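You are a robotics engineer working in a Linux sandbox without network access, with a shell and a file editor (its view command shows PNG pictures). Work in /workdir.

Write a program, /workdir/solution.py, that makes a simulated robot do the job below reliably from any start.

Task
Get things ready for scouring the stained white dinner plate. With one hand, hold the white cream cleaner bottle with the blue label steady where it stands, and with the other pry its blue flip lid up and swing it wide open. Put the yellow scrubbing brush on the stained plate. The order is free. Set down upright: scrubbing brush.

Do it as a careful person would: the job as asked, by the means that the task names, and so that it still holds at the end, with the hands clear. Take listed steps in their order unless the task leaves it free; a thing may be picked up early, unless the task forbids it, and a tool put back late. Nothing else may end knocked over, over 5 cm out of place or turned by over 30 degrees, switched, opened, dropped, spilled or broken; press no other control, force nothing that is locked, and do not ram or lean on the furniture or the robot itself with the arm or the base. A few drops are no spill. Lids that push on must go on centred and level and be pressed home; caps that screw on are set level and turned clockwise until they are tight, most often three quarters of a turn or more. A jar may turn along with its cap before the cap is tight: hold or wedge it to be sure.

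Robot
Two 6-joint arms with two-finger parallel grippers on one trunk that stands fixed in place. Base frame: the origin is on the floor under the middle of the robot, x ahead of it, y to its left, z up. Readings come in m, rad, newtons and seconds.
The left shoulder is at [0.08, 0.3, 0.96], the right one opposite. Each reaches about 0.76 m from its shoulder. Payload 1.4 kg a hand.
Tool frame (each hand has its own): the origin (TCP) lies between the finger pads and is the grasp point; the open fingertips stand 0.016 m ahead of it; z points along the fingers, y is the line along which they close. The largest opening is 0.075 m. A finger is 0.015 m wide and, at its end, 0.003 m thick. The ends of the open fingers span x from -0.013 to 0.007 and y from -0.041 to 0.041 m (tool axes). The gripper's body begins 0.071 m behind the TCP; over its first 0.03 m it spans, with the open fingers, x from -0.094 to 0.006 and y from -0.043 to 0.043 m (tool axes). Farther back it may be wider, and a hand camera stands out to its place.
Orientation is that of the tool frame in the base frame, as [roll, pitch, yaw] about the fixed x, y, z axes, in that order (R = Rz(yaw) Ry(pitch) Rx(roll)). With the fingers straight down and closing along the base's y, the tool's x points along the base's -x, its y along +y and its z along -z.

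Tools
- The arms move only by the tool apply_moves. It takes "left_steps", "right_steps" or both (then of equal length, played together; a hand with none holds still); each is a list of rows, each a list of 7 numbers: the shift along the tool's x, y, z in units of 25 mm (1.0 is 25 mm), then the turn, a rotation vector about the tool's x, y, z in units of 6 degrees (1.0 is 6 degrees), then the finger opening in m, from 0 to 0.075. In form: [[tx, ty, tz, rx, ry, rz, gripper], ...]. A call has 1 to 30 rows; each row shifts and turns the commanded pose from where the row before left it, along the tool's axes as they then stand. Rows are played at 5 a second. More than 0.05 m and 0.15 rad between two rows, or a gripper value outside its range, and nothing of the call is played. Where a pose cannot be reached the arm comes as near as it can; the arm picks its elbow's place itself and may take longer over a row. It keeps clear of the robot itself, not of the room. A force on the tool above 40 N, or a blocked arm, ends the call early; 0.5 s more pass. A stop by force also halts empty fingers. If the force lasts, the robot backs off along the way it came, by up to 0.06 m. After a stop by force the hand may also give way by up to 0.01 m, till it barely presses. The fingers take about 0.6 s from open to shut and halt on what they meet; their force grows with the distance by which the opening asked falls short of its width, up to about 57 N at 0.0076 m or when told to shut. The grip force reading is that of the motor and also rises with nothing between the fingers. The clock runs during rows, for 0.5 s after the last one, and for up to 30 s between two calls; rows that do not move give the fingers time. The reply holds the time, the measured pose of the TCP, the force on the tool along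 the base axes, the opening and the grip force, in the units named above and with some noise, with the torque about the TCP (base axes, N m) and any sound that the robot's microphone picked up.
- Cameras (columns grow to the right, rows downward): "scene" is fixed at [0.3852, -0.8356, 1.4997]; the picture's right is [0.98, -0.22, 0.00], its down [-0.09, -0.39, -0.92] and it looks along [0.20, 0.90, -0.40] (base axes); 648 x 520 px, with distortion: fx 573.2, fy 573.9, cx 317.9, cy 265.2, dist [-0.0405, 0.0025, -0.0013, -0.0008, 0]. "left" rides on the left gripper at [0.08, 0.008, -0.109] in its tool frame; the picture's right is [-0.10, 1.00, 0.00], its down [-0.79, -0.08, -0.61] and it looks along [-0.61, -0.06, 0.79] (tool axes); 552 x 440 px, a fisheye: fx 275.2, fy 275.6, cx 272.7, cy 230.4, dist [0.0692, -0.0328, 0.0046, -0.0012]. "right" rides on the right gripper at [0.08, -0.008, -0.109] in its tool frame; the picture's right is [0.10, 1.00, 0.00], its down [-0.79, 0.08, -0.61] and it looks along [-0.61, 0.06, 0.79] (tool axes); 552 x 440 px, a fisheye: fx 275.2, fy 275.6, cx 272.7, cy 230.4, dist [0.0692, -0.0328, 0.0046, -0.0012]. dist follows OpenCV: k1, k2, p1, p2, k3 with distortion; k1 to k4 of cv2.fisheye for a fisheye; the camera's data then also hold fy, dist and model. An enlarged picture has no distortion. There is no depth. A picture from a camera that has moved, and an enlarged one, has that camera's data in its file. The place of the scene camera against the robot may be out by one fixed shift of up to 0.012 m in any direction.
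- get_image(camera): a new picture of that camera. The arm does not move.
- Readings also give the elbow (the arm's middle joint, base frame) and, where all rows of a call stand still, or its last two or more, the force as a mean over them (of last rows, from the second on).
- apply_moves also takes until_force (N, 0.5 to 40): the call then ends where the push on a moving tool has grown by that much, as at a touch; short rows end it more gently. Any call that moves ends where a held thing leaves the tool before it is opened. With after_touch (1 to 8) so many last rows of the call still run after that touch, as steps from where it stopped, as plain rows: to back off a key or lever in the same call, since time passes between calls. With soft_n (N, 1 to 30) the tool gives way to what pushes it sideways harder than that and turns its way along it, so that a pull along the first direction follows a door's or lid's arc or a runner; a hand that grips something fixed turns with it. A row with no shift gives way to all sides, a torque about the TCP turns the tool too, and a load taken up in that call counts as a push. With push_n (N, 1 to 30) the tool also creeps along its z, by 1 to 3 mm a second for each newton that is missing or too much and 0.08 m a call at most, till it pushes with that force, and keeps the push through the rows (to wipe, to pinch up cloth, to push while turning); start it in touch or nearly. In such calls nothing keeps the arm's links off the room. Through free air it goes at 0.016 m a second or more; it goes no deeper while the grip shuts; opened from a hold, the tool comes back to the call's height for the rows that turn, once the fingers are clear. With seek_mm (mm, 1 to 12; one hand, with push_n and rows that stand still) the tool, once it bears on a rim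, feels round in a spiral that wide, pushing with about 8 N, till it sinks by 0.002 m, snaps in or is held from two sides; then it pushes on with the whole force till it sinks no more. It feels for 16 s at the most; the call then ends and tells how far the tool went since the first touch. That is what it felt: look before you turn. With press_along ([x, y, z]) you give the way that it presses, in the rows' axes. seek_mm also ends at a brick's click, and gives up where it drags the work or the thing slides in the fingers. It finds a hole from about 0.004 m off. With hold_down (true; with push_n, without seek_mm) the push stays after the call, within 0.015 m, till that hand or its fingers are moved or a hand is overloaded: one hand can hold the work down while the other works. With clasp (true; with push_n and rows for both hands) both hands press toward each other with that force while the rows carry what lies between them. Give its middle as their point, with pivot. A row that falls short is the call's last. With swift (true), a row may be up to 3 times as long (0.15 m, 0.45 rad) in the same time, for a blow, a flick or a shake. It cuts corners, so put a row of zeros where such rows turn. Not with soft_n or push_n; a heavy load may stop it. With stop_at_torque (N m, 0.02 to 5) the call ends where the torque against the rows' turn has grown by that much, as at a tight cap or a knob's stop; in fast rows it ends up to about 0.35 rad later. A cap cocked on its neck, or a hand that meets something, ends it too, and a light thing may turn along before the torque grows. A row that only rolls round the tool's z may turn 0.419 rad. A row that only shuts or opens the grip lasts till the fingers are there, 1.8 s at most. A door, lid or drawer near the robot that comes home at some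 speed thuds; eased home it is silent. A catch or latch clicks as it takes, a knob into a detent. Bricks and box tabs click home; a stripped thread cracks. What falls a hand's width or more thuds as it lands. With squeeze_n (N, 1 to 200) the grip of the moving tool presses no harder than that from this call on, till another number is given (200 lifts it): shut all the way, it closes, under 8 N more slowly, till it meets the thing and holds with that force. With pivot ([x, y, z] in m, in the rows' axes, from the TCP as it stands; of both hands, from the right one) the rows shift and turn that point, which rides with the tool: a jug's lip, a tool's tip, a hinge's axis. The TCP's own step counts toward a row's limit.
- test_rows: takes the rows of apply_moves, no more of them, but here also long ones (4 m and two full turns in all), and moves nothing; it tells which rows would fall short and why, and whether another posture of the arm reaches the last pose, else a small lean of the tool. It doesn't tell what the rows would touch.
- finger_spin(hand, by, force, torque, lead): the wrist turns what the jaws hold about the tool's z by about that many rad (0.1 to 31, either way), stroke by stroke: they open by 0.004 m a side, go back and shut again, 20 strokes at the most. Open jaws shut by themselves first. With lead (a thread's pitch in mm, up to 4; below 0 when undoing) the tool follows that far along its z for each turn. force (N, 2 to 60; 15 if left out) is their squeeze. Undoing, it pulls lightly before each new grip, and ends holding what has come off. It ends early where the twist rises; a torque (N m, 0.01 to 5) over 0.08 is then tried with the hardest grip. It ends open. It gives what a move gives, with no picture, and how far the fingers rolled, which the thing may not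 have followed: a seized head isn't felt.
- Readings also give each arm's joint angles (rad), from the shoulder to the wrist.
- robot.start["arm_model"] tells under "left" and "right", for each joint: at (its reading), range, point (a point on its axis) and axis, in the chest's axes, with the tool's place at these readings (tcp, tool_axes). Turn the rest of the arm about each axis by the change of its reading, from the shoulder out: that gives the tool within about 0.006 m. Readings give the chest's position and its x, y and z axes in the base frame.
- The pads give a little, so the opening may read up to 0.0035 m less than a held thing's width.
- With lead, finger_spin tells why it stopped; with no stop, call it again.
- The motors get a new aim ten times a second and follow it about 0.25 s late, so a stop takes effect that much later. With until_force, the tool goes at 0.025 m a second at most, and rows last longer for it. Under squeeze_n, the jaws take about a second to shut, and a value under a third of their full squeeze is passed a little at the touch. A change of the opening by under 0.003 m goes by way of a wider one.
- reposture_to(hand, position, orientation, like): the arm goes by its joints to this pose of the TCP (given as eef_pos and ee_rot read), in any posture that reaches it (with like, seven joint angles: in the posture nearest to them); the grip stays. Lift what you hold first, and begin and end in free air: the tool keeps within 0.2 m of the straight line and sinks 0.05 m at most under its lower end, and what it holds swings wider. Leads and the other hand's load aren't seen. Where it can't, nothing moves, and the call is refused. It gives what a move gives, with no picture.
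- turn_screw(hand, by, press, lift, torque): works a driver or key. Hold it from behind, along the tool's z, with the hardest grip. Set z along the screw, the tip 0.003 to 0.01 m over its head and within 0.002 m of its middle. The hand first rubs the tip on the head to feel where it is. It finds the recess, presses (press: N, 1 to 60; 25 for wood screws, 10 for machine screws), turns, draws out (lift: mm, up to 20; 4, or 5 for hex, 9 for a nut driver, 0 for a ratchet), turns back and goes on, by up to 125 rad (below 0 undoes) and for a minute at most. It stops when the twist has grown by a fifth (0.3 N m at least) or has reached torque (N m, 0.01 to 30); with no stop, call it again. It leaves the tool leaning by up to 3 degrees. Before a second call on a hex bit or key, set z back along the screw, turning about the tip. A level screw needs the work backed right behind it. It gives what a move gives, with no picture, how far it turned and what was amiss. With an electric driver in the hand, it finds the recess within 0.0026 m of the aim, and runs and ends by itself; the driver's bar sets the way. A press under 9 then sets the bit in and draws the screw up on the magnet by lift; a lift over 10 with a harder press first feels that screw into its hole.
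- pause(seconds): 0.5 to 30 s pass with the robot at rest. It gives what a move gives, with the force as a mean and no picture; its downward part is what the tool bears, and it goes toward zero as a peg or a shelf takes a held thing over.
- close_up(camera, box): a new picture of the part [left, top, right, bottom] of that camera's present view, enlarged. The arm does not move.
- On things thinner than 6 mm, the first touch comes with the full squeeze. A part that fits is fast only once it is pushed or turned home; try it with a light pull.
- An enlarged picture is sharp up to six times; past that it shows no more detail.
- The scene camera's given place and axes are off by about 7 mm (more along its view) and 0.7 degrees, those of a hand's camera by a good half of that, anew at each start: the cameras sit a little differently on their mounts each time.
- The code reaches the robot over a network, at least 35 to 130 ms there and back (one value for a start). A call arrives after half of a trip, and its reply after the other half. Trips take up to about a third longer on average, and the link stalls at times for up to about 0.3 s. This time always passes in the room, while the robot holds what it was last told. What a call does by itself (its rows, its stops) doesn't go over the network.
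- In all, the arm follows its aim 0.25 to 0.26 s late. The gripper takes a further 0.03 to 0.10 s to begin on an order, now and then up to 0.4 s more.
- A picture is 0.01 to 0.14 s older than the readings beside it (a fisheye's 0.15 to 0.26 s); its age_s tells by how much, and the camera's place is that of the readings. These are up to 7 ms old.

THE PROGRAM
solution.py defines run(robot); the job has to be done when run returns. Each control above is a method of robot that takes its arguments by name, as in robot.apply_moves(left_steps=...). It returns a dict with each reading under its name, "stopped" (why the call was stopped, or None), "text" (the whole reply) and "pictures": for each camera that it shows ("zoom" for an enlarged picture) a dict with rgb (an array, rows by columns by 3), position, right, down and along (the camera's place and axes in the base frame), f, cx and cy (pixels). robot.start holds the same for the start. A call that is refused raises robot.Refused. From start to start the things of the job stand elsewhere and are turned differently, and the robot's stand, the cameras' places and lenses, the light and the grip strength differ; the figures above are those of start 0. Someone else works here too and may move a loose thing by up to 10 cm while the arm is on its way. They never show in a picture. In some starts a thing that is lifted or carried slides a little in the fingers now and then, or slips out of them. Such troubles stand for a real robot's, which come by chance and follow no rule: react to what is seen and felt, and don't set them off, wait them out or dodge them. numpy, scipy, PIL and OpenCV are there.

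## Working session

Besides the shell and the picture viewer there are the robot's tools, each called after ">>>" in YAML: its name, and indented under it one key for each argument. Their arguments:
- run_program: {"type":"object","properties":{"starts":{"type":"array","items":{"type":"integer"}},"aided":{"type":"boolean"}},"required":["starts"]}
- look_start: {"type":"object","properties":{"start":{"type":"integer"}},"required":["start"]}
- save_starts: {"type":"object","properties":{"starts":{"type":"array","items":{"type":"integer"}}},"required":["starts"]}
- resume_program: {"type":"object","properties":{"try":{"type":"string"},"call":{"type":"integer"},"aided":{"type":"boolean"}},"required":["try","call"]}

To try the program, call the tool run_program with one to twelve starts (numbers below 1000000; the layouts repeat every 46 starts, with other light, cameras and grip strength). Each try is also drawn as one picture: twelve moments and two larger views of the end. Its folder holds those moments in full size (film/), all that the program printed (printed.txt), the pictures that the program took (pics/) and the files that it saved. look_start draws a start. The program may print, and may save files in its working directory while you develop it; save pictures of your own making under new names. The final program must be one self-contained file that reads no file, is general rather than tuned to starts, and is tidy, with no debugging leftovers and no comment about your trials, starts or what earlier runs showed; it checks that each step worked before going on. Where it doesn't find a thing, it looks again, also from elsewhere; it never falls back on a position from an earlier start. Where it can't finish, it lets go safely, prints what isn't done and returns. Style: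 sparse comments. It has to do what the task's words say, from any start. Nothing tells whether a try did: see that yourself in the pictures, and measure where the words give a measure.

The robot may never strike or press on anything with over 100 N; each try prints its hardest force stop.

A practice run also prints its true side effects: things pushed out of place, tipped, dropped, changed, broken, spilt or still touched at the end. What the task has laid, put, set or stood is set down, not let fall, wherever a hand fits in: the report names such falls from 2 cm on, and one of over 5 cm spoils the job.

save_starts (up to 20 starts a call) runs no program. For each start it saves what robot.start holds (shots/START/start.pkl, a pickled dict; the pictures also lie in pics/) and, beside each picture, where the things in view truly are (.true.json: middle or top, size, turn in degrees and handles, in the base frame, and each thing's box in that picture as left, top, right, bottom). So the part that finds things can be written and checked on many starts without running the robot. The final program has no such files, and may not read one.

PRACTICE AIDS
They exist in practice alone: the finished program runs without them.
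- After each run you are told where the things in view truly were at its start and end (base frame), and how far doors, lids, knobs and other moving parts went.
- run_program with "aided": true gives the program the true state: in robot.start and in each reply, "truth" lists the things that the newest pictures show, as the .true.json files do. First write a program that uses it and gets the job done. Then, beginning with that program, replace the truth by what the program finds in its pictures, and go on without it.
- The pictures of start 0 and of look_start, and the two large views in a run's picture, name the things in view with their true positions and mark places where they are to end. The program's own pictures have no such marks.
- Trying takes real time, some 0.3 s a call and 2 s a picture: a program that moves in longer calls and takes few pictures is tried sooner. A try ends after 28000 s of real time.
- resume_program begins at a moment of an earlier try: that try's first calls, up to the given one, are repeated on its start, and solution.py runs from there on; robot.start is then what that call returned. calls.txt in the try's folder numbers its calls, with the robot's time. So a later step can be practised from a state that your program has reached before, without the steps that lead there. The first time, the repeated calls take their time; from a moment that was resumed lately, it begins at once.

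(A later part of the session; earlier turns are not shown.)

View /workdir/dev/m.png

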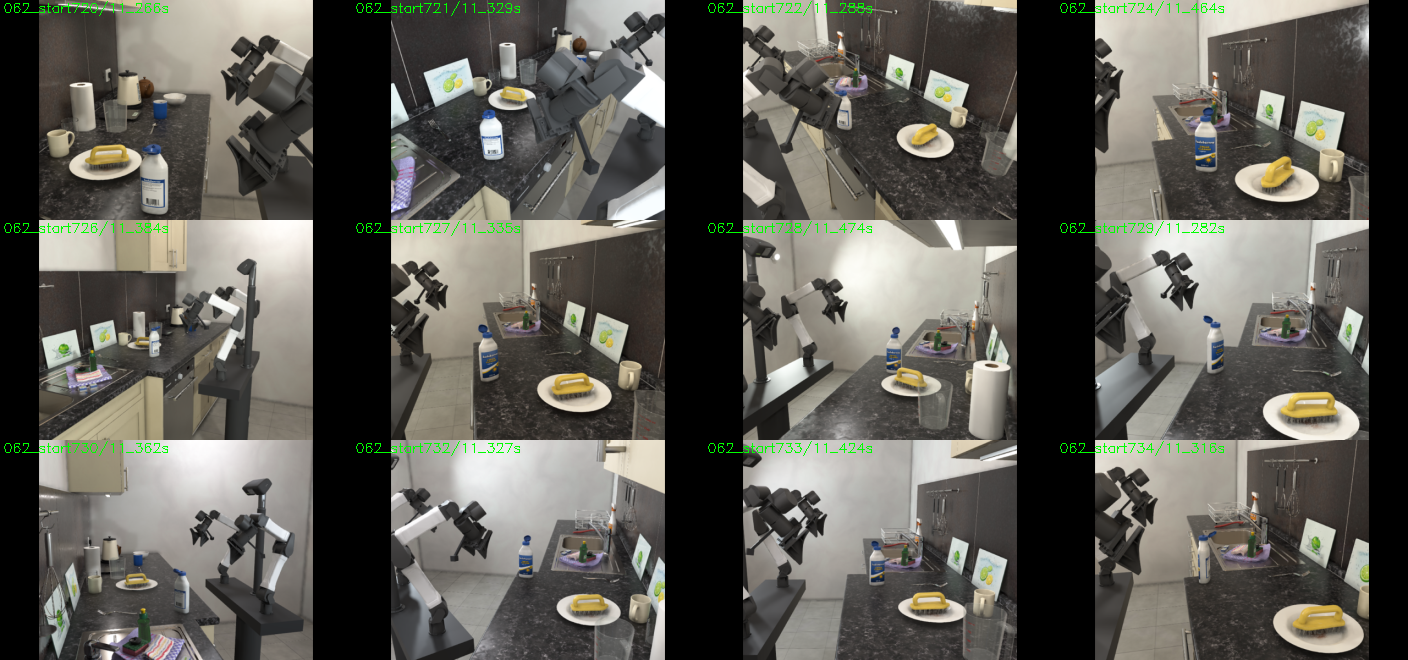

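View /workdir/dev/m2.png

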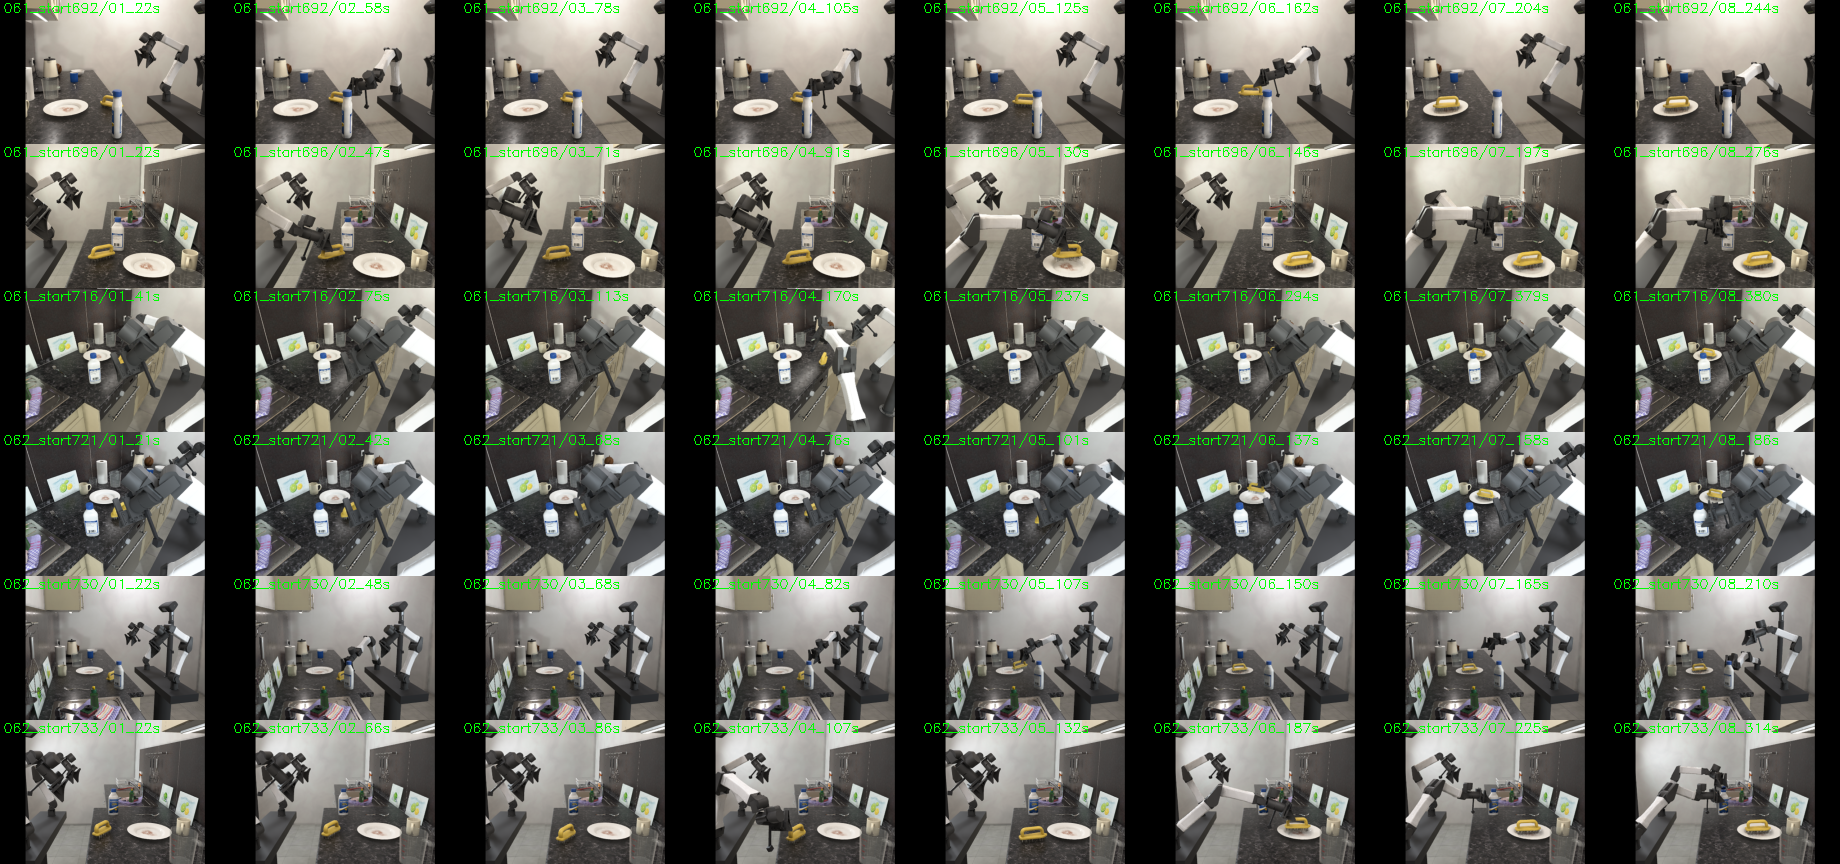

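View /workdir/dev/m3.png

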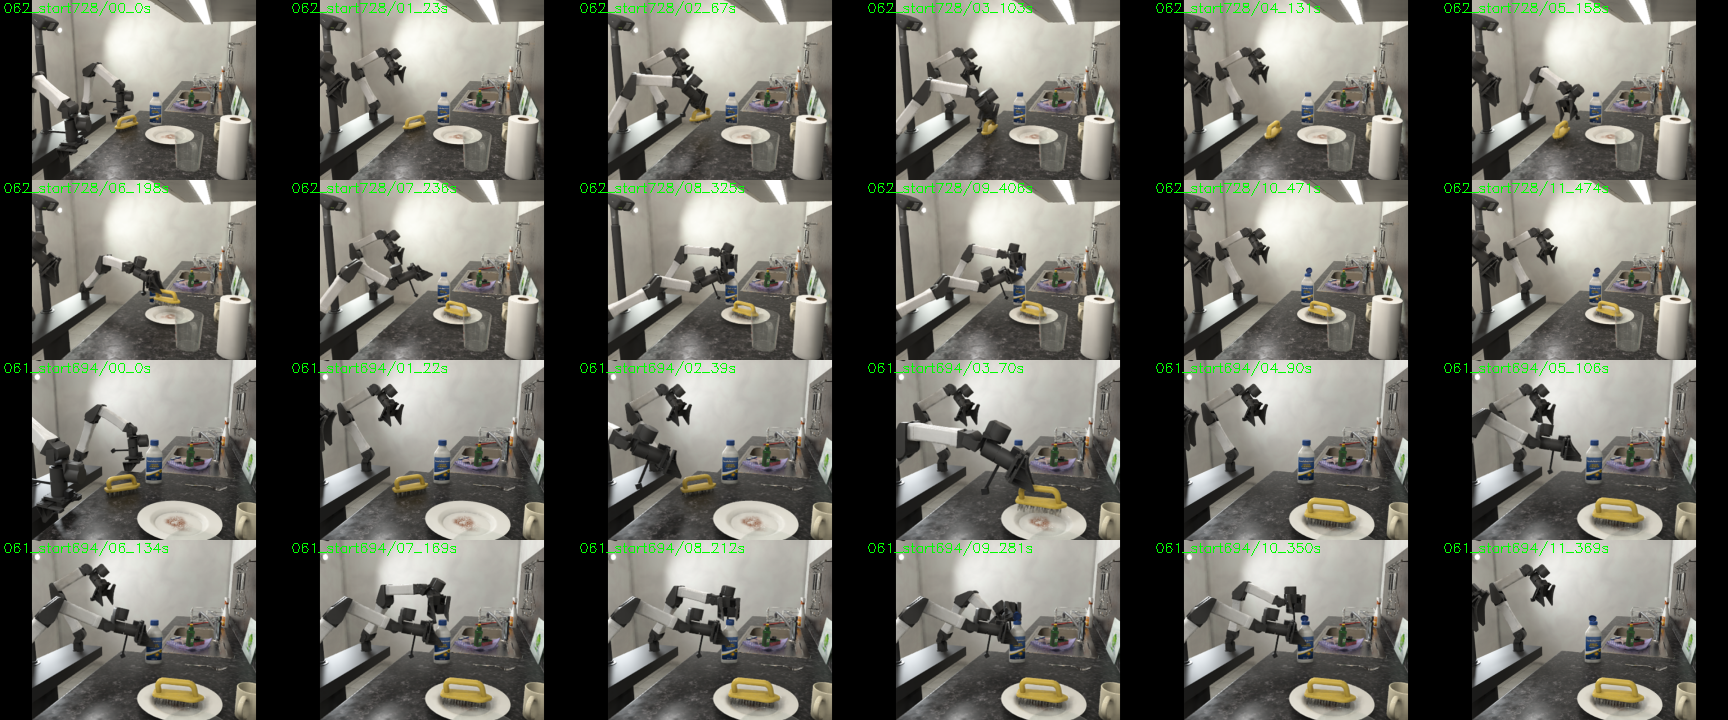

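>>> run_program:
  starts: [782,783,785,787,789,790,792,794,795,797,799]

```text
start 782: the program ran to its end; ended at 576 s after 384 calls; force stops 0; side effects: none; picture: runs/063_start782/film.png
truly, at the start (base frame, m): cream cleaner middle [0.458, 0.198, 1.003], turned -83.0 degrees; cream cleaner flip lid middle [0.458, 0.198, 1.11], turned to -0.0 degrees (shut 0.0, open 150.0); scrubbing brush middle [0.485, -0.124, 0.942], turned 72.0 degrees; dinner plate middle [0.725, -0.1, 0.912], turned 107.0 degrees; dishwasher power button middle [0.395, 0.28, 0.771], slid to -0.0 (shut 0.0, open 0.002); dishwasher program dial middle [0.386, 0.22, 0.777], turned to 0.0 degrees (shut 0.0, open 240.0); dishwasher start button middle [0.395, -0.06, 0.771], slid to -0.0 (shut 0.0, open 0.002); middle cupboard drawer middle [0.606, -0.386, 0.771], slid to 0.0 (shut 0.0, open 0.473); teaspoon middle [0.65, -0.55, 0.907], turned -90.0 degrees
truly, at the end (base frame, m): cream cleaner middle [0.458, 0.199, 1.003], turned -83.0 degrees; cream cleaner flip lid middle [0.497, 0.204, 1.114], turned to 147.8 degrees (shut 0.0, open 150.0); scrubbing brush middle [0.732, -0.098, 0.948], turned 15.0 degrees; dinner plate middle [0.728, -0.099, 0.912], turned 107.0 degrees; dishwasher program dial middle [0.386, 0.22, 0.777], turned to 0.0 degrees (shut 0.0, open 240.0); dishwasher power button middle [0.395, 0.28, 0.771], slid to -0.0 (shut 0.0, open 0.002)
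truly, parts that move: cream cleaner flip lid turns from 0 (shut) to 150 (open) degrees: -0 at the start, -0 to 147.8 on the way, 147.8 at the end; dishwasher power button slides from 0 (shut) to 2 (open) mm: -0 at the start, -0 to -0 on the way, -0 at the end; dishwasher program dial turns from 0 (shut) to 240 (open) degrees: 0 at the start, 0 to 0 on the way, 0 at the end; dishwasher start button slides from 0 (shut) to 2 (open) mm: -0 at the start, -0 to -0 on the way, -0 at the end; middle cupboard drawer slides from 0 (shut) to 473 (open) mm: 0 at the start, 0 to 0 on the way, 0 at the end
the brush has been moved
the right hand was stopped: stopped in row 3 (right hand): the held thing left the tool; the commanded pose is now the measured one
the right hand was stopped: stopped in row 2 (right hand): the held thing left the tool; the commanded pose is now the measured one

start 783: the program ran to its end; ended at 299 s after 207 calls; force stops 0; side effects: none; picture: runs/063_start783/film.png
truly, at the start (base frame, m): cream cleaner middle [0.497, 0.098, 1.003], turned 26.0 degrees; cream cleaner flip lid middle [0.497, 0.098, 1.11], turned to -0.0 degrees (shut 0.0, open 150.0); scrubbing brush middle [0.562, -0.091, 0.942], turned 33.0 degrees; dinner plate middle [0.82, -0.229, 0.912], turned -90.0 degrees; dishwasher start button middle [0.445, -0.26, 0.771], slid to -0.0 (shut 0.0, open 0.002); dishwasher power button middle [0.445, 0.08, 0.771], slid to -0.0 (shut 0.0, open 0.002); dishwasher program dial middle [0.436, 0.02, 0.777], turned to 0.0 degrees (shut 0.0, open 240.0)
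truly, at the end (base frame, m): cream cleaner middle [0.496, 0.103, 1.003], turned 27.0 degrees; cream cleaner flip lid middle [0.478, 0.138, 1.114], turned to 150.0 degrees (shut 0.0, open 150.0); scrubbing brush middle [0.818, -0.229, 0.948], turned 5.0 degrees; dinner plate middle [0.82, -0.229, 0.912], turned -90.0 degrees; dishwasher start button middle [0.445, -0.26, 0.771], slid to -0.0 (shut 0.0, open 0.002)
truly, parts that move: cream cleaner flip lid turns from 0 (shut) to 150 (open) degrees: -0 at the start, -0 to 150 on the way, 150 at the end; dishwasher start button slides from 0 (shut) to 2 (open) mm: -0 at the start, -0 to -0 on the way, -0 at the end; dishwasher power button slides from 0 (shut) to 2 (open) mm: -0 at the start, -0 to -0 on the way, -0 at the end; dishwasher program dial turns from 0 (shut) to 240 (open) degrees: 0 at the start, 0 to 0 on the way, 0 at the end
the brush has been moved

start 785: the program ran to its end; ended at 365 s after 240 calls; force stops 0; side effects: none; picture: runs/063_start785/film.png
truly, at the start (base frame, m): cream cleaner middle [0.498, 0.051, 1.003], turned 23.0 degrees; cream cleaner flip lid middle [0.498, 0.051, 1.11], turned to -0.0 degrees (shut 0.0, open 150.0); scrubbing brush middle [0.434, -0.127, 0.942], turned -58.0 degrees; dinner plate middle [0.72, -0.077, 0.912], turned -90.0 degrees; dishwasher power button middle [0.345, 0.18, 0.771], slid to -0.0 (shut 0.0, open 0.002); dishwasher program dial middle [0.336, 0.12, 0.777], turned to 0.0 degrees (shut 0.0, open 240.0); dishwasher start button middle [0.345, -0.16, 0.771], slid to -0.0 (shut 0.0, open 0.002); middle cupboard drawer middle [0.556, -0.486, 0.771], slid to 0.0 (shut 0.0, open 0.473); teaspoon middle [0.6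, -0.65, 0.907], turned -90.0 degrees
truly, at the end (base frame, m): cream cleaner middle [0.498, 0.052, 1.003], turned 23.0 degrees; cream cleaner flip lid middle [0.483, 0.088, 1.114], turned to 150.0 degrees (shut 0.0, open 150.0); scrubbing brush middle [0.723, -0.079, 0.948], turned 19.0 degrees; dinner plate middle [0.722, -0.076, 0.912], turned -90.0 degrees; dishwasher start button middle [0.345, -0.16, 0.771], slid to -0.0 (shut 0.0, open 0.002); dishwasher program dial middle [0.336, 0.12, 0.777], turned to 0.0 degrees (shut 0.0, open 240.0)
truly, parts that move: cream cleaner flip lid turns from 0 (shut) to 150 (open) degrees: -0 at the start, -0 to 150 on the way, 150 at the end; dishwasher power button slides from 0 (shut) to 2 (open) mm: -0 at the start, -0 to -0 on the way, -0 at the end; dishwasher program dial turns from 0 (shut) to 240 (open) degrees: 0 at the start, 0 to 0 on the way, 0 at the end; dishwasher start button slides from 0 (shut) to 2 (open) mm: -0 at the start, -0 to -0 on the way, -0 at the end; middle cupboard drawer slides from 0 (shut) to 473 (open) mm: 0 at the start, 0 to 0 on the way, 0 at the end

start 787: the program ran to its end; ended at 337 s after 234 calls; force stops 0; side effects: none; picture: runs/063_start787/film.png
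truly, at the start (base frame, m): cream cleaner middle [0.522, 0.207, 1.003], turned 86.0 degrees; cream cleaner flip lid middle [0.522, 0.207, 1.11], turned to -0.0 degrees (shut 0.0, open 150.0); scrubbing brush middle [0.514, -0.081, 0.942], turned -138.0 degrees; dinner plate middle [0.82, -0.194, 0.912], turned -90.0 degrees; dishwasher power button middle [0.445, 0.28, 0.771], slid to -0.0 (shut 0.0, open 0.002); dishwasher program dial middle [0.436, 0.22, 0.777], turned to 0.0 degrees (shut 0.0, open 240.0); dishwasher start button middle [0.445, -0.06, 0.771], slid to -0.0 (shut 0.0, open 0.002); middle cupboard drawer middle [0.656, -0.386, 0.771], slid to 0.0 (shut 0.0, open 0.473)
truly, at the end (base frame, m): cream cleaner middle [0.521, 0.204, 1.003], turned 87.0 degrees; cream cleaner flip lid middle [0.481, 0.206, 1.114], turned to 150.0 degrees (shut 0.0, open 150.0); scrubbing brush middle [0.824, -0.192, 0.948], turned -174.0 degrees; dinner plate middle [0.821, -0.194, 0.912], turned -90.0 degrees; dishwasher program dial middle [0.436, 0.22, 0.777], turned to 0.0 degrees (shut 0.0, open 240.0)
truly, parts that move: cream cleaner flip lid turns from 0 (shut) to 150 (open) degrees: -0 at the start, -0 to 150 on the way, 150 at the end; dishwasher power button slides from 0 (shut) to 2 (open) mm: -0 at the start, -0 to -0 on the way, -0 at the end; dishwasher program dial turns from 0 (shut) to 240 (open) degrees: 0 at the start, 0 to 0 on the way, 0 at the end; dishwasher start button slides from 0 (shut) to 2 (open) mm: -0 at the start, -0 to -0 on the way, -0 at the end; middle cupboard drawer slides from 0 (shut) to 473 (open) mm: 0 at the start, 0 to 0 on the way, 0 at the end

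start 789: the program ran to its end; ended at 657 s after 446 calls; force stops 0; side effects: none; picture: runs/063_start789/film.png
truly, at the start (base frame, m): cream cleaner middle [0.62, 0.137, 1.003], turned -43.0 degrees; cream cleaner flip lid middle [0.62, 0.137, 1.11], turned to -0.0 degrees (shut 0.0, open 150.0); scrubbing brush middle [0.565, -0.057, 0.942], turned -62.0 degrees; dinner plate middle [0.805, -0.113, 0.912], turned -2.0 degrees; dishwasher power button middle [0.445, 0.23, 0.771], slid to -0.0 (shut 0.0, open 0.002); dishwasher program dial middle [0.436, 0.17, 0.777], turned to 0.0 degrees (shut 0.0, open 240.0); dishwasher start button middle [0.445, -0.11, 0.771], slid to -0.0 (shut 0.0, open 0.002); middle cupboard drawer middle [0.656, -0.436, 0.771], slid to 0.0 (shut 0.0, open 0.473)
truly, at the end (base frame, m): cream cleaner middle [0.609, 0.128, 1.003], turned -45.0 degrees; cream cleaner flip lid middle [0.636, 0.156, 1.115], turned to 144.3 degrees (shut 0.0, open 150.0); scrubbing brush middle [0.805, -0.112, 0.948], turned 14.0 degrees; dinner plate middle [0.805, -0.113, 0.912], turned -2.0 degrees; dishwasher program dial middle [0.436, 0.17, 0.777], turned to 0.0 degrees (shut 0.0, open 240.0)
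truly, parts that move: cream cleaner flip lid turns from 0 (shut) to 150 (open) degrees: -0 at the start, -0 to 144.3 on the way, 144.3 at the end; dishwasher power button slides from 0 (shut) to 2 (open) mm: -0 at the start, -0 to -0 on the way, -0 at the end; dishwasher program dial turns from 0 (shut) to 240 (open) degrees: 0 at the start, 0 to 0 on the way, 0 at the end; dishwasher start button slides from 0 (shut) to 2 (open) mm: -0 at the start, -0 to -0 on the way, -0 at the end; middle cupboard drawer slides from 0 (shut) to 473 (open) mm: 0 at the start, 0 to 0 on the way, 0 at the end
the left hand was stopped: stopped in row 1 (left hand): the held thing left the tool; the commanded pose is now the measured one
the left hand was stopped: stopped in row 1 (left hand): the held thing left the tool; the commanded pose is now the measured one
the right hand was stopped: stopped in row 1 (right hand): the held thing left the tool; the commanded pose is now the measured one

start 790: the program ran to its end; ended at 328 s after 216 calls; force stops 0; side effects: none; picture: runs/063_start790/film.png
truly, at the start (base frame, m): cream cleaner middle [0.564, 0.148, 1.003], turned -55.0 degrees; cream cleaner flip lid middle [0.564, 0.148, 1.11], turned to -0.0 degrees (shut 0.0, open 150.0); scrubbing brush middle [0.387, -0.137, 0.942], turned -96.0 degrees; dinner plate middle [0.669, -0.16, 0.912], turned 86.0 degrees; dishwasher power button middle [0.345, 0.28, 0.771], slid to -0.0 (shut 0.0, open 0.002); dishwasher program dial middle [0.336, 0.22, 0.777], turned to 0.0 degrees (shut 0.0, open 240.0); teaspoon middle [0.6, -0.55, 0.907], turned -90.0 degrees; middle cupboard drawer middle [0.556, -0.386, 0.771], slid to 0.0 (shut 0.0, open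 0.473); dishwasher start button middle [0.345, -0.06, 0.771], slid to -0.0 (shut 0.0, open 0.002)
truly, at the end (base frame, m): cream cleaner middle [0.565, 0.148, 1.003], turned -56.0 degrees; cream cleaner flip lid middle [0.596, 0.17, 1.116], turned to 141.9 degrees (shut 0.0, open 150.0); scrubbing brush middle [0.672, -0.161, 0.948], turned -167.0 degrees; dinner plate middle [0.669, -0.16, 0.912], turned 86.0 degrees; dishwasher program dial middle [0.336, 0.22, 0.777], turned to 0.0 degrees (shut 0.0, open 240.0)
truly, parts that move: cream cleaner flip lid turns from 0 (shut) to 150 (open) degrees: -0 at the start, -0 to 141.9 on the way, 141.9 at the end; dishwasher power button slides from 0 (shut) to 2 (open) mm: -0 at the start, -0 to -0 on the way, -0 at the end; dishwasher program dial turns from 0 (shut) to 240 (open) degrees: 0 at the start, 0 to 0 on the way, 0 at the end; middle cupboard drawer slides from 0 (shut) to 473 (open) mm: 0 at the start, 0 to 0 on the way, 0 at the end; dishwasher start button slides from 0 (shut) to 2 (open) mm: -0 at the start, -0 to -0 on the way, -0 at the end

start 792: the program ran to its end; ended at 428 s after 280 calls; force stops 0; side effects: none; picture: runs/063_start792/film.png
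truly, at the start (base frame, m): cream cleaner middle [0.602, 0.135, 1.003], turned 11.0 degrees; cream cleaner flip lid middle [0.602, 0.135, 1.11], turned to -0.0 degrees (shut 0.0, open 150.0); scrubbing brush middle [0.629, -0.169, 0.942], turned 87.0 degrees; dinner plate middle [0.82, -0.183, 0.912], turned -90.0 degrees; dishwasher start button middle [0.445, -0.26, 0.771], slid to -0.0 (shut 0.0, open 0.002); dishwasher power button middle [0.445, 0.08, 0.771], slid to -0.0 (shut 0.0, open 0.002); dishwasher program dial middle [0.436, 0.02, 0.777], turned to 0.0 degrees (shut 0.0, open 240.0)
truly, at the end (base frame, m): cream cleaner middle [0.603, 0.138, 1.003], turned 8.0 degrees; cream cleaner flip lid middle [0.598, 0.177, 1.114], turned to 150.0 degrees (shut 0.0, open 150.0); scrubbing brush middle [0.8, -0.174, 0.954], turned 48.0 degrees; dinner plate middle [0.82, -0.183, 0.912], turned -90.0 degrees; dishwasher start button middle [0.445, -0.26, 0.771], slid to -0.0 (shut 0.0, open 0.002)
truly, parts that move: cream cleaner flip lid turns from 0 (shut) to 150 (open) degrees: -0 at the start, -0 to 150 on the way, 150 at the end; dishwasher start button slides from 0 (shut) to 2 (open) mm: -0 at the start, -0 to -0 on the way, -0 at the end; dishwasher power button slides from 0 (shut) to 2 (open) mm: -0 at the start, -0 to -0 on the way, -0 at the end; dishwasher program dial turns from 0 (shut) to 240 (open) degrees: 0 at the start, 0 to 0 on the way, 0 at the end; pull nozzle slides from 0 (shut) to 4 (open) mm: -0 at the start, -0 to -0 on the way, -0 at the end; plug ring turns from 0 (shut) to 100 (open) degrees: -0 at the start, -0 to -0 on the way, -0 at the end
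the fingers missed the brush
the fingers missed the brush

start 794: the program ran to its end; ended at 371 s after 249 calls; force stops 0; side effects: none; picture: runs/063_start794/film.png
truly, at the start (base frame, m): cream cleaner middle [0.609, 0.203, 1.003], turned 84.0 degrees; cream cleaner flip lid middle [0.609, 0.203, 1.11], turned to -0.0 degrees (shut 0.0, open 150.0); scrubbing brush middle [0.512, -0.13, 0.942], turned -144.0 degrees; dinner plate middle [0.82, -0.201, 0.912], turned -90.0 degrees; dishwasher start button middle [0.445, -0.26, 0.771], slid to -0.0 (shut 0.0, open 0.002); dishwasher power button middle [0.445, 0.08, 0.771], slid to -0.0 (shut 0.0, open 0.002); dishwasher program dial middle [0.436, 0.02, 0.777], turned to 0.0 degrees (shut 0.0, open 240.0)
truly, at the end (base frame, m): cream cleaner middle [0.609, 0.202, 1.003], turned 81.0 degrees; cream cleaner flip lid middle [0.57, 0.208, 1.115], turned to 145.5 degrees (shut 0.0, open 150.0); scrubbing brush middle [0.815, -0.198, 0.948], turned -170.0 degrees; dinner plate middle [0.819, -0.201, 0.912], turned -90.0 degrees; dishwasher start button middle [0.445, -0.26, 0.771], slid to -0.0 (shut 0.0, open 0.002)
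truly, parts that move: cream cleaner flip lid turns from 0 (shut) to 150 (open) degrees: -0 at the start, -0 to 145.5 on the way, 145.5 at the end; dishwasher start button slides from 0 (shut) to 2 (open) mm: -0 at the start, -0 to -0 on the way, -0 at the end; dishwasher power button slides from 0 (shut) to 2 (open) mm: -0 at the start, -0 to -0 on the way, -0 at the end; dishwasher program dial turns from 0 (shut) to 240 (open) degrees: 0 at the start, 0 to 0 on the way, 0 at the end; pull nozzle slides from 0 (shut) to 4 (open) mm: -0 at the start, -0 to -0 on the way, -0 at the end

start 795: the program ran to its end; ended at 246 s after 164 calls; force stops 0; side effects: none; picture: runs/063_start795/film.png
truly, at the start (base frame, m): cream cleaner middle [0.5, 0.199, 1.003], turned -76.0 degrees; cream cleaner flip lid middle [0.5, 0.199, 1.11], turned to -0.0 degrees (shut 0.0, open 150.0); scrubbing brush middle [0.525, 0.039, 0.942], turned -24.0 degrees; dinner plate middle [0.77, -0.006, 0.912], turned -90.0 degrees; dishwasher power button middle [0.395, 0.28, 0.771], slid to -0.0 (shut 0.0, open 0.002); dishwasher program dial middle [0.386, 0.22, 0.777], turned to 0.0 degrees (shut 0.0, open 240.0); dishwasher start button middle [0.395, -0.06, 0.771], slid to -0.0 (shut 0.0, open 0.002); middle cupboard drawer middle [0.606, -0.386, 0.771], slid to 0.0 (shut 0.0, open 0.473); teaspoon middle [0.65, -0.55, 0.907], turned -90.0 degrees
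truly, at the end (base frame, m): cream cleaner middle [0.499, 0.198, 1.003], turned -78.0 degrees; cream cleaner flip lid middle [0.537, 0.207, 1.116], turned to 143.3 degrees (shut 0.0, open 150.0); scrubbing brush middle [0.77, -0.009, 0.948], turned 12.0 degrees; dinner plate middle [0.77, -0.006, 0.912], turned -90.0 degrees; dishwasher program dial middle [0.386, 0.22, 0.777], turned to 0.0 degrees (shut 0.0, open 240.0)
truly, parts that move: cream cleaner flip lid turns from 0 (shut) to 150 (open) degrees: -0 at the start, -0 to 143.3 on the way, 143.3 at the end; dishwasher power button slides from 0 (shut) to 2 (open) mm: -0 at the start, -0 to -0 on the way, -0 at the end; dishwasher program dial turns from 0 (shut) to 240 (open) degrees: 0 at the start, 0 to 0 on the way, 0 at the end; dishwasher start button slides from 0 (shut) to 2 (open) mm: -0 at the start, -0 to -0 on the way, -0 at the end; middle cupboard drawer slides from 0 (shut) to 473 (open) mm: 0 at the start, 0 to 0 on the way, 0 at the end

start 797: the program ran to its end; ended at 311 s after 200 calls; force stops 0; side effects: none; picture: runs/063_start797/film.png
truly, at the start (base frame, m): cream cleaner middle [0.531, 0.028, 1.003], turned 90.0 degrees; cream cleaner flip lid middle [0.531, 0.028, 1.11], turned to -0.0 degrees (shut 0.0, open 150.0); scrubbing brush middle [0.512, -0.216, 0.942], turned 141.0 degrees; dinner plate middle [0.752, -0.2, 0.912], turned -90.0 degrees; dishwasher power button middle [0.395, 0.23, 0.771], slid to -0.0 (shut 0.0, open 0.002); dishwasher program dial middle [0.386, 0.17, 0.777], turned to 0.0 degrees (shut 0.0, open 240.0); dishwasher start button middle [0.395, -0.11, 0.771], slid to -0.0 (shut 0.0, open 0.002); middle cupboard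 drawer middle [0.606, -0.436, 0.771], slid to 0.0 (shut 0.0, open 0.473)
truly, at the end (base frame, m): cream cleaner middle [0.53, 0.026, 1.003], turned 90.0 degrees; cream cleaner flip lid middle [0.491, 0.026, 1.114], turned to 150.0 degrees (shut 0.0, open 150.0); scrubbing brush middle [0.75, -0.204, 0.948], turned -171.0 degrees; dinner plate middle [0.752, -0.2, 0.912], turned -90.0 degrees; dishwasher program dial middle [0.386, 0.17, 0.777], turned to 0.0 degrees (shut 0.0, open 240.0); dishwasher start button middle [0.395, -0.11, 0.771], slid to -0.0 (shut 0.0, open 0.002)
truly, parts that move: cream cleaner flip lid turns from 0 (shut) to 150 (open) degrees: -0 at the start, -0 to 150 on the way, 150 at the end; dishwasher power button slides from 0 (shut) to 2 (open) mm: -0 at the start, -0 to -0 on the way, -0 at the end; dishwasher program dial turns from 0 (shut) to 240 (open) degrees: 0 at the start, 0 to 0 on the way, 0 at the end; dishwasher start button slides from 0 (shut) to 2 (open) mm: -0 at the start, -0 to -0 on the way, -0 at the end; middle cupboard drawer slides from 0 (shut) to 473 (open) mm: 0 at the start, 0 to 0 on the way, 0 at the end

start 799: the program ran to its end; ended at 316 s after 211 calls; force stops 0; side effects: none; picture: runs/063_start799/film.png
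truly, at the start (base frame, m): cream cleaner middle [0.458, 0.106, 1.003], turned -31.0 degrees; cream cleaner flip lid middle [0.458, 0.106, 1.11], turned to -0.0 degrees (shut 0.0, open 150.0); scrubbing brush middle [0.54, -0.135, 0.942], turned -45.0 degrees; dinner plate middle [0.77, -0.23, 0.912], turned -90.0 degrees; dishwasher power button middle [0.395, 0.23, 0.771], slid to -0.0 (shut 0.0, open 0.002); dishwasher program dial middle [0.386, 0.17, 0.777], turned to 0.0 degrees (shut 0.0, open 240.0); dishwasher start button middle [0.395, -0.11, 0.771], slid to -0.0 (shut 0.0, open 0.002); middle cupboard drawer middle [0.606, -0.436, 0.771], slid to 0.0 (shut 0.0, open 0.473)
truly, at the end (base frame, m): cream cleaner middle [0.46, 0.104, 1.003], turned -32.0 degrees; cream cleaner flip lid middle [0.48, 0.137, 1.115], turned to 144.1 degrees (shut 0.0, open 150.0); scrubbing brush middle [0.773, -0.227, 0.948], turned 5.0 degrees; dinner plate middle [0.77, -0.23, 0.912], turned -90.0 degrees; dishwasher program dial middle [0.386, 0.17, 0.777], turned to 0.0 degrees (shut 0.0, open 240.0); dishwasher start button middle [0.395, -0.11, 0.771], slid to -0.0 (shut 0.0, open 0.002)
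truly, parts that move: cream cleaner flip lid turns from 0 (shut) to 150 (open) degrees: -0 at the start, -0 to 144.1 on the way, 144.1 at the end; dishwasher power button slides from 0 (shut) to 2 (open) mm: -0 at the start, -0 to -0 on the way, -0 at the end; dishwasher program dial turns from 0 (shut) to 240 (open) degrees: 0 at the start, 0 to 0 on the way, 0 at the end; dishwasher start button slides from 0 (shut) to 2 (open) mm: -0 at the start, -0 to -0 on the way, -0 at the end; middle cupboard drawer slides from 0 (shut) to 473 (open) mm: 0 at the start, 0 to 0 on the way, 0 at the end
```

```bash
cd /workdir && wc -l solution.py && ls runs | tail -15 && cat dev/mont.py
```

```text
1227 solution.py
062_start730
062_start732
062_start733
062_start734
063_start782
063_start783
063_start785
063_start787
063_start789
063_start790
063_start792
063_start794
063_start795
063_start797
063_start799
import sys,cv2,numpy as np
# usage: mont.py out cols scale files...
out,cols,sc=sys.argv[1],int(sys.argv[2]),float(sys.argv[3]); fs=sys.argv[4:]
ims=[cv2.imread(f) for f in fs]
H=max(i.shape[0] for i in ims);W=max(i.shape[1] for i in ims)
g=[]
for f,i in zip(fs,ims):
    c=np.zeros((H,W,3),np.uint8);c[:i.shape[0],:i.shape[1]]=i
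    c=cv2.resize(c,None,fx=sc,fy=sc,interpolation=cv2.INTER_AREA if sc<1 else cv2.INTER_CUBIC)
    p=f.split('/');cv2.putText(c,(p[-3] if len(p)>2 else '')+'/'+p[-1][:-4],(3,12),0,0.45,(0,255,0),1);g.append(c)
while len(g)%cols:g.append(np.zeros_like(g[0]))
cv2.imwrite(out,np.vstack([np.hstack(g[i:i+cols]) for i in range(0,len(g),cols)]))
```

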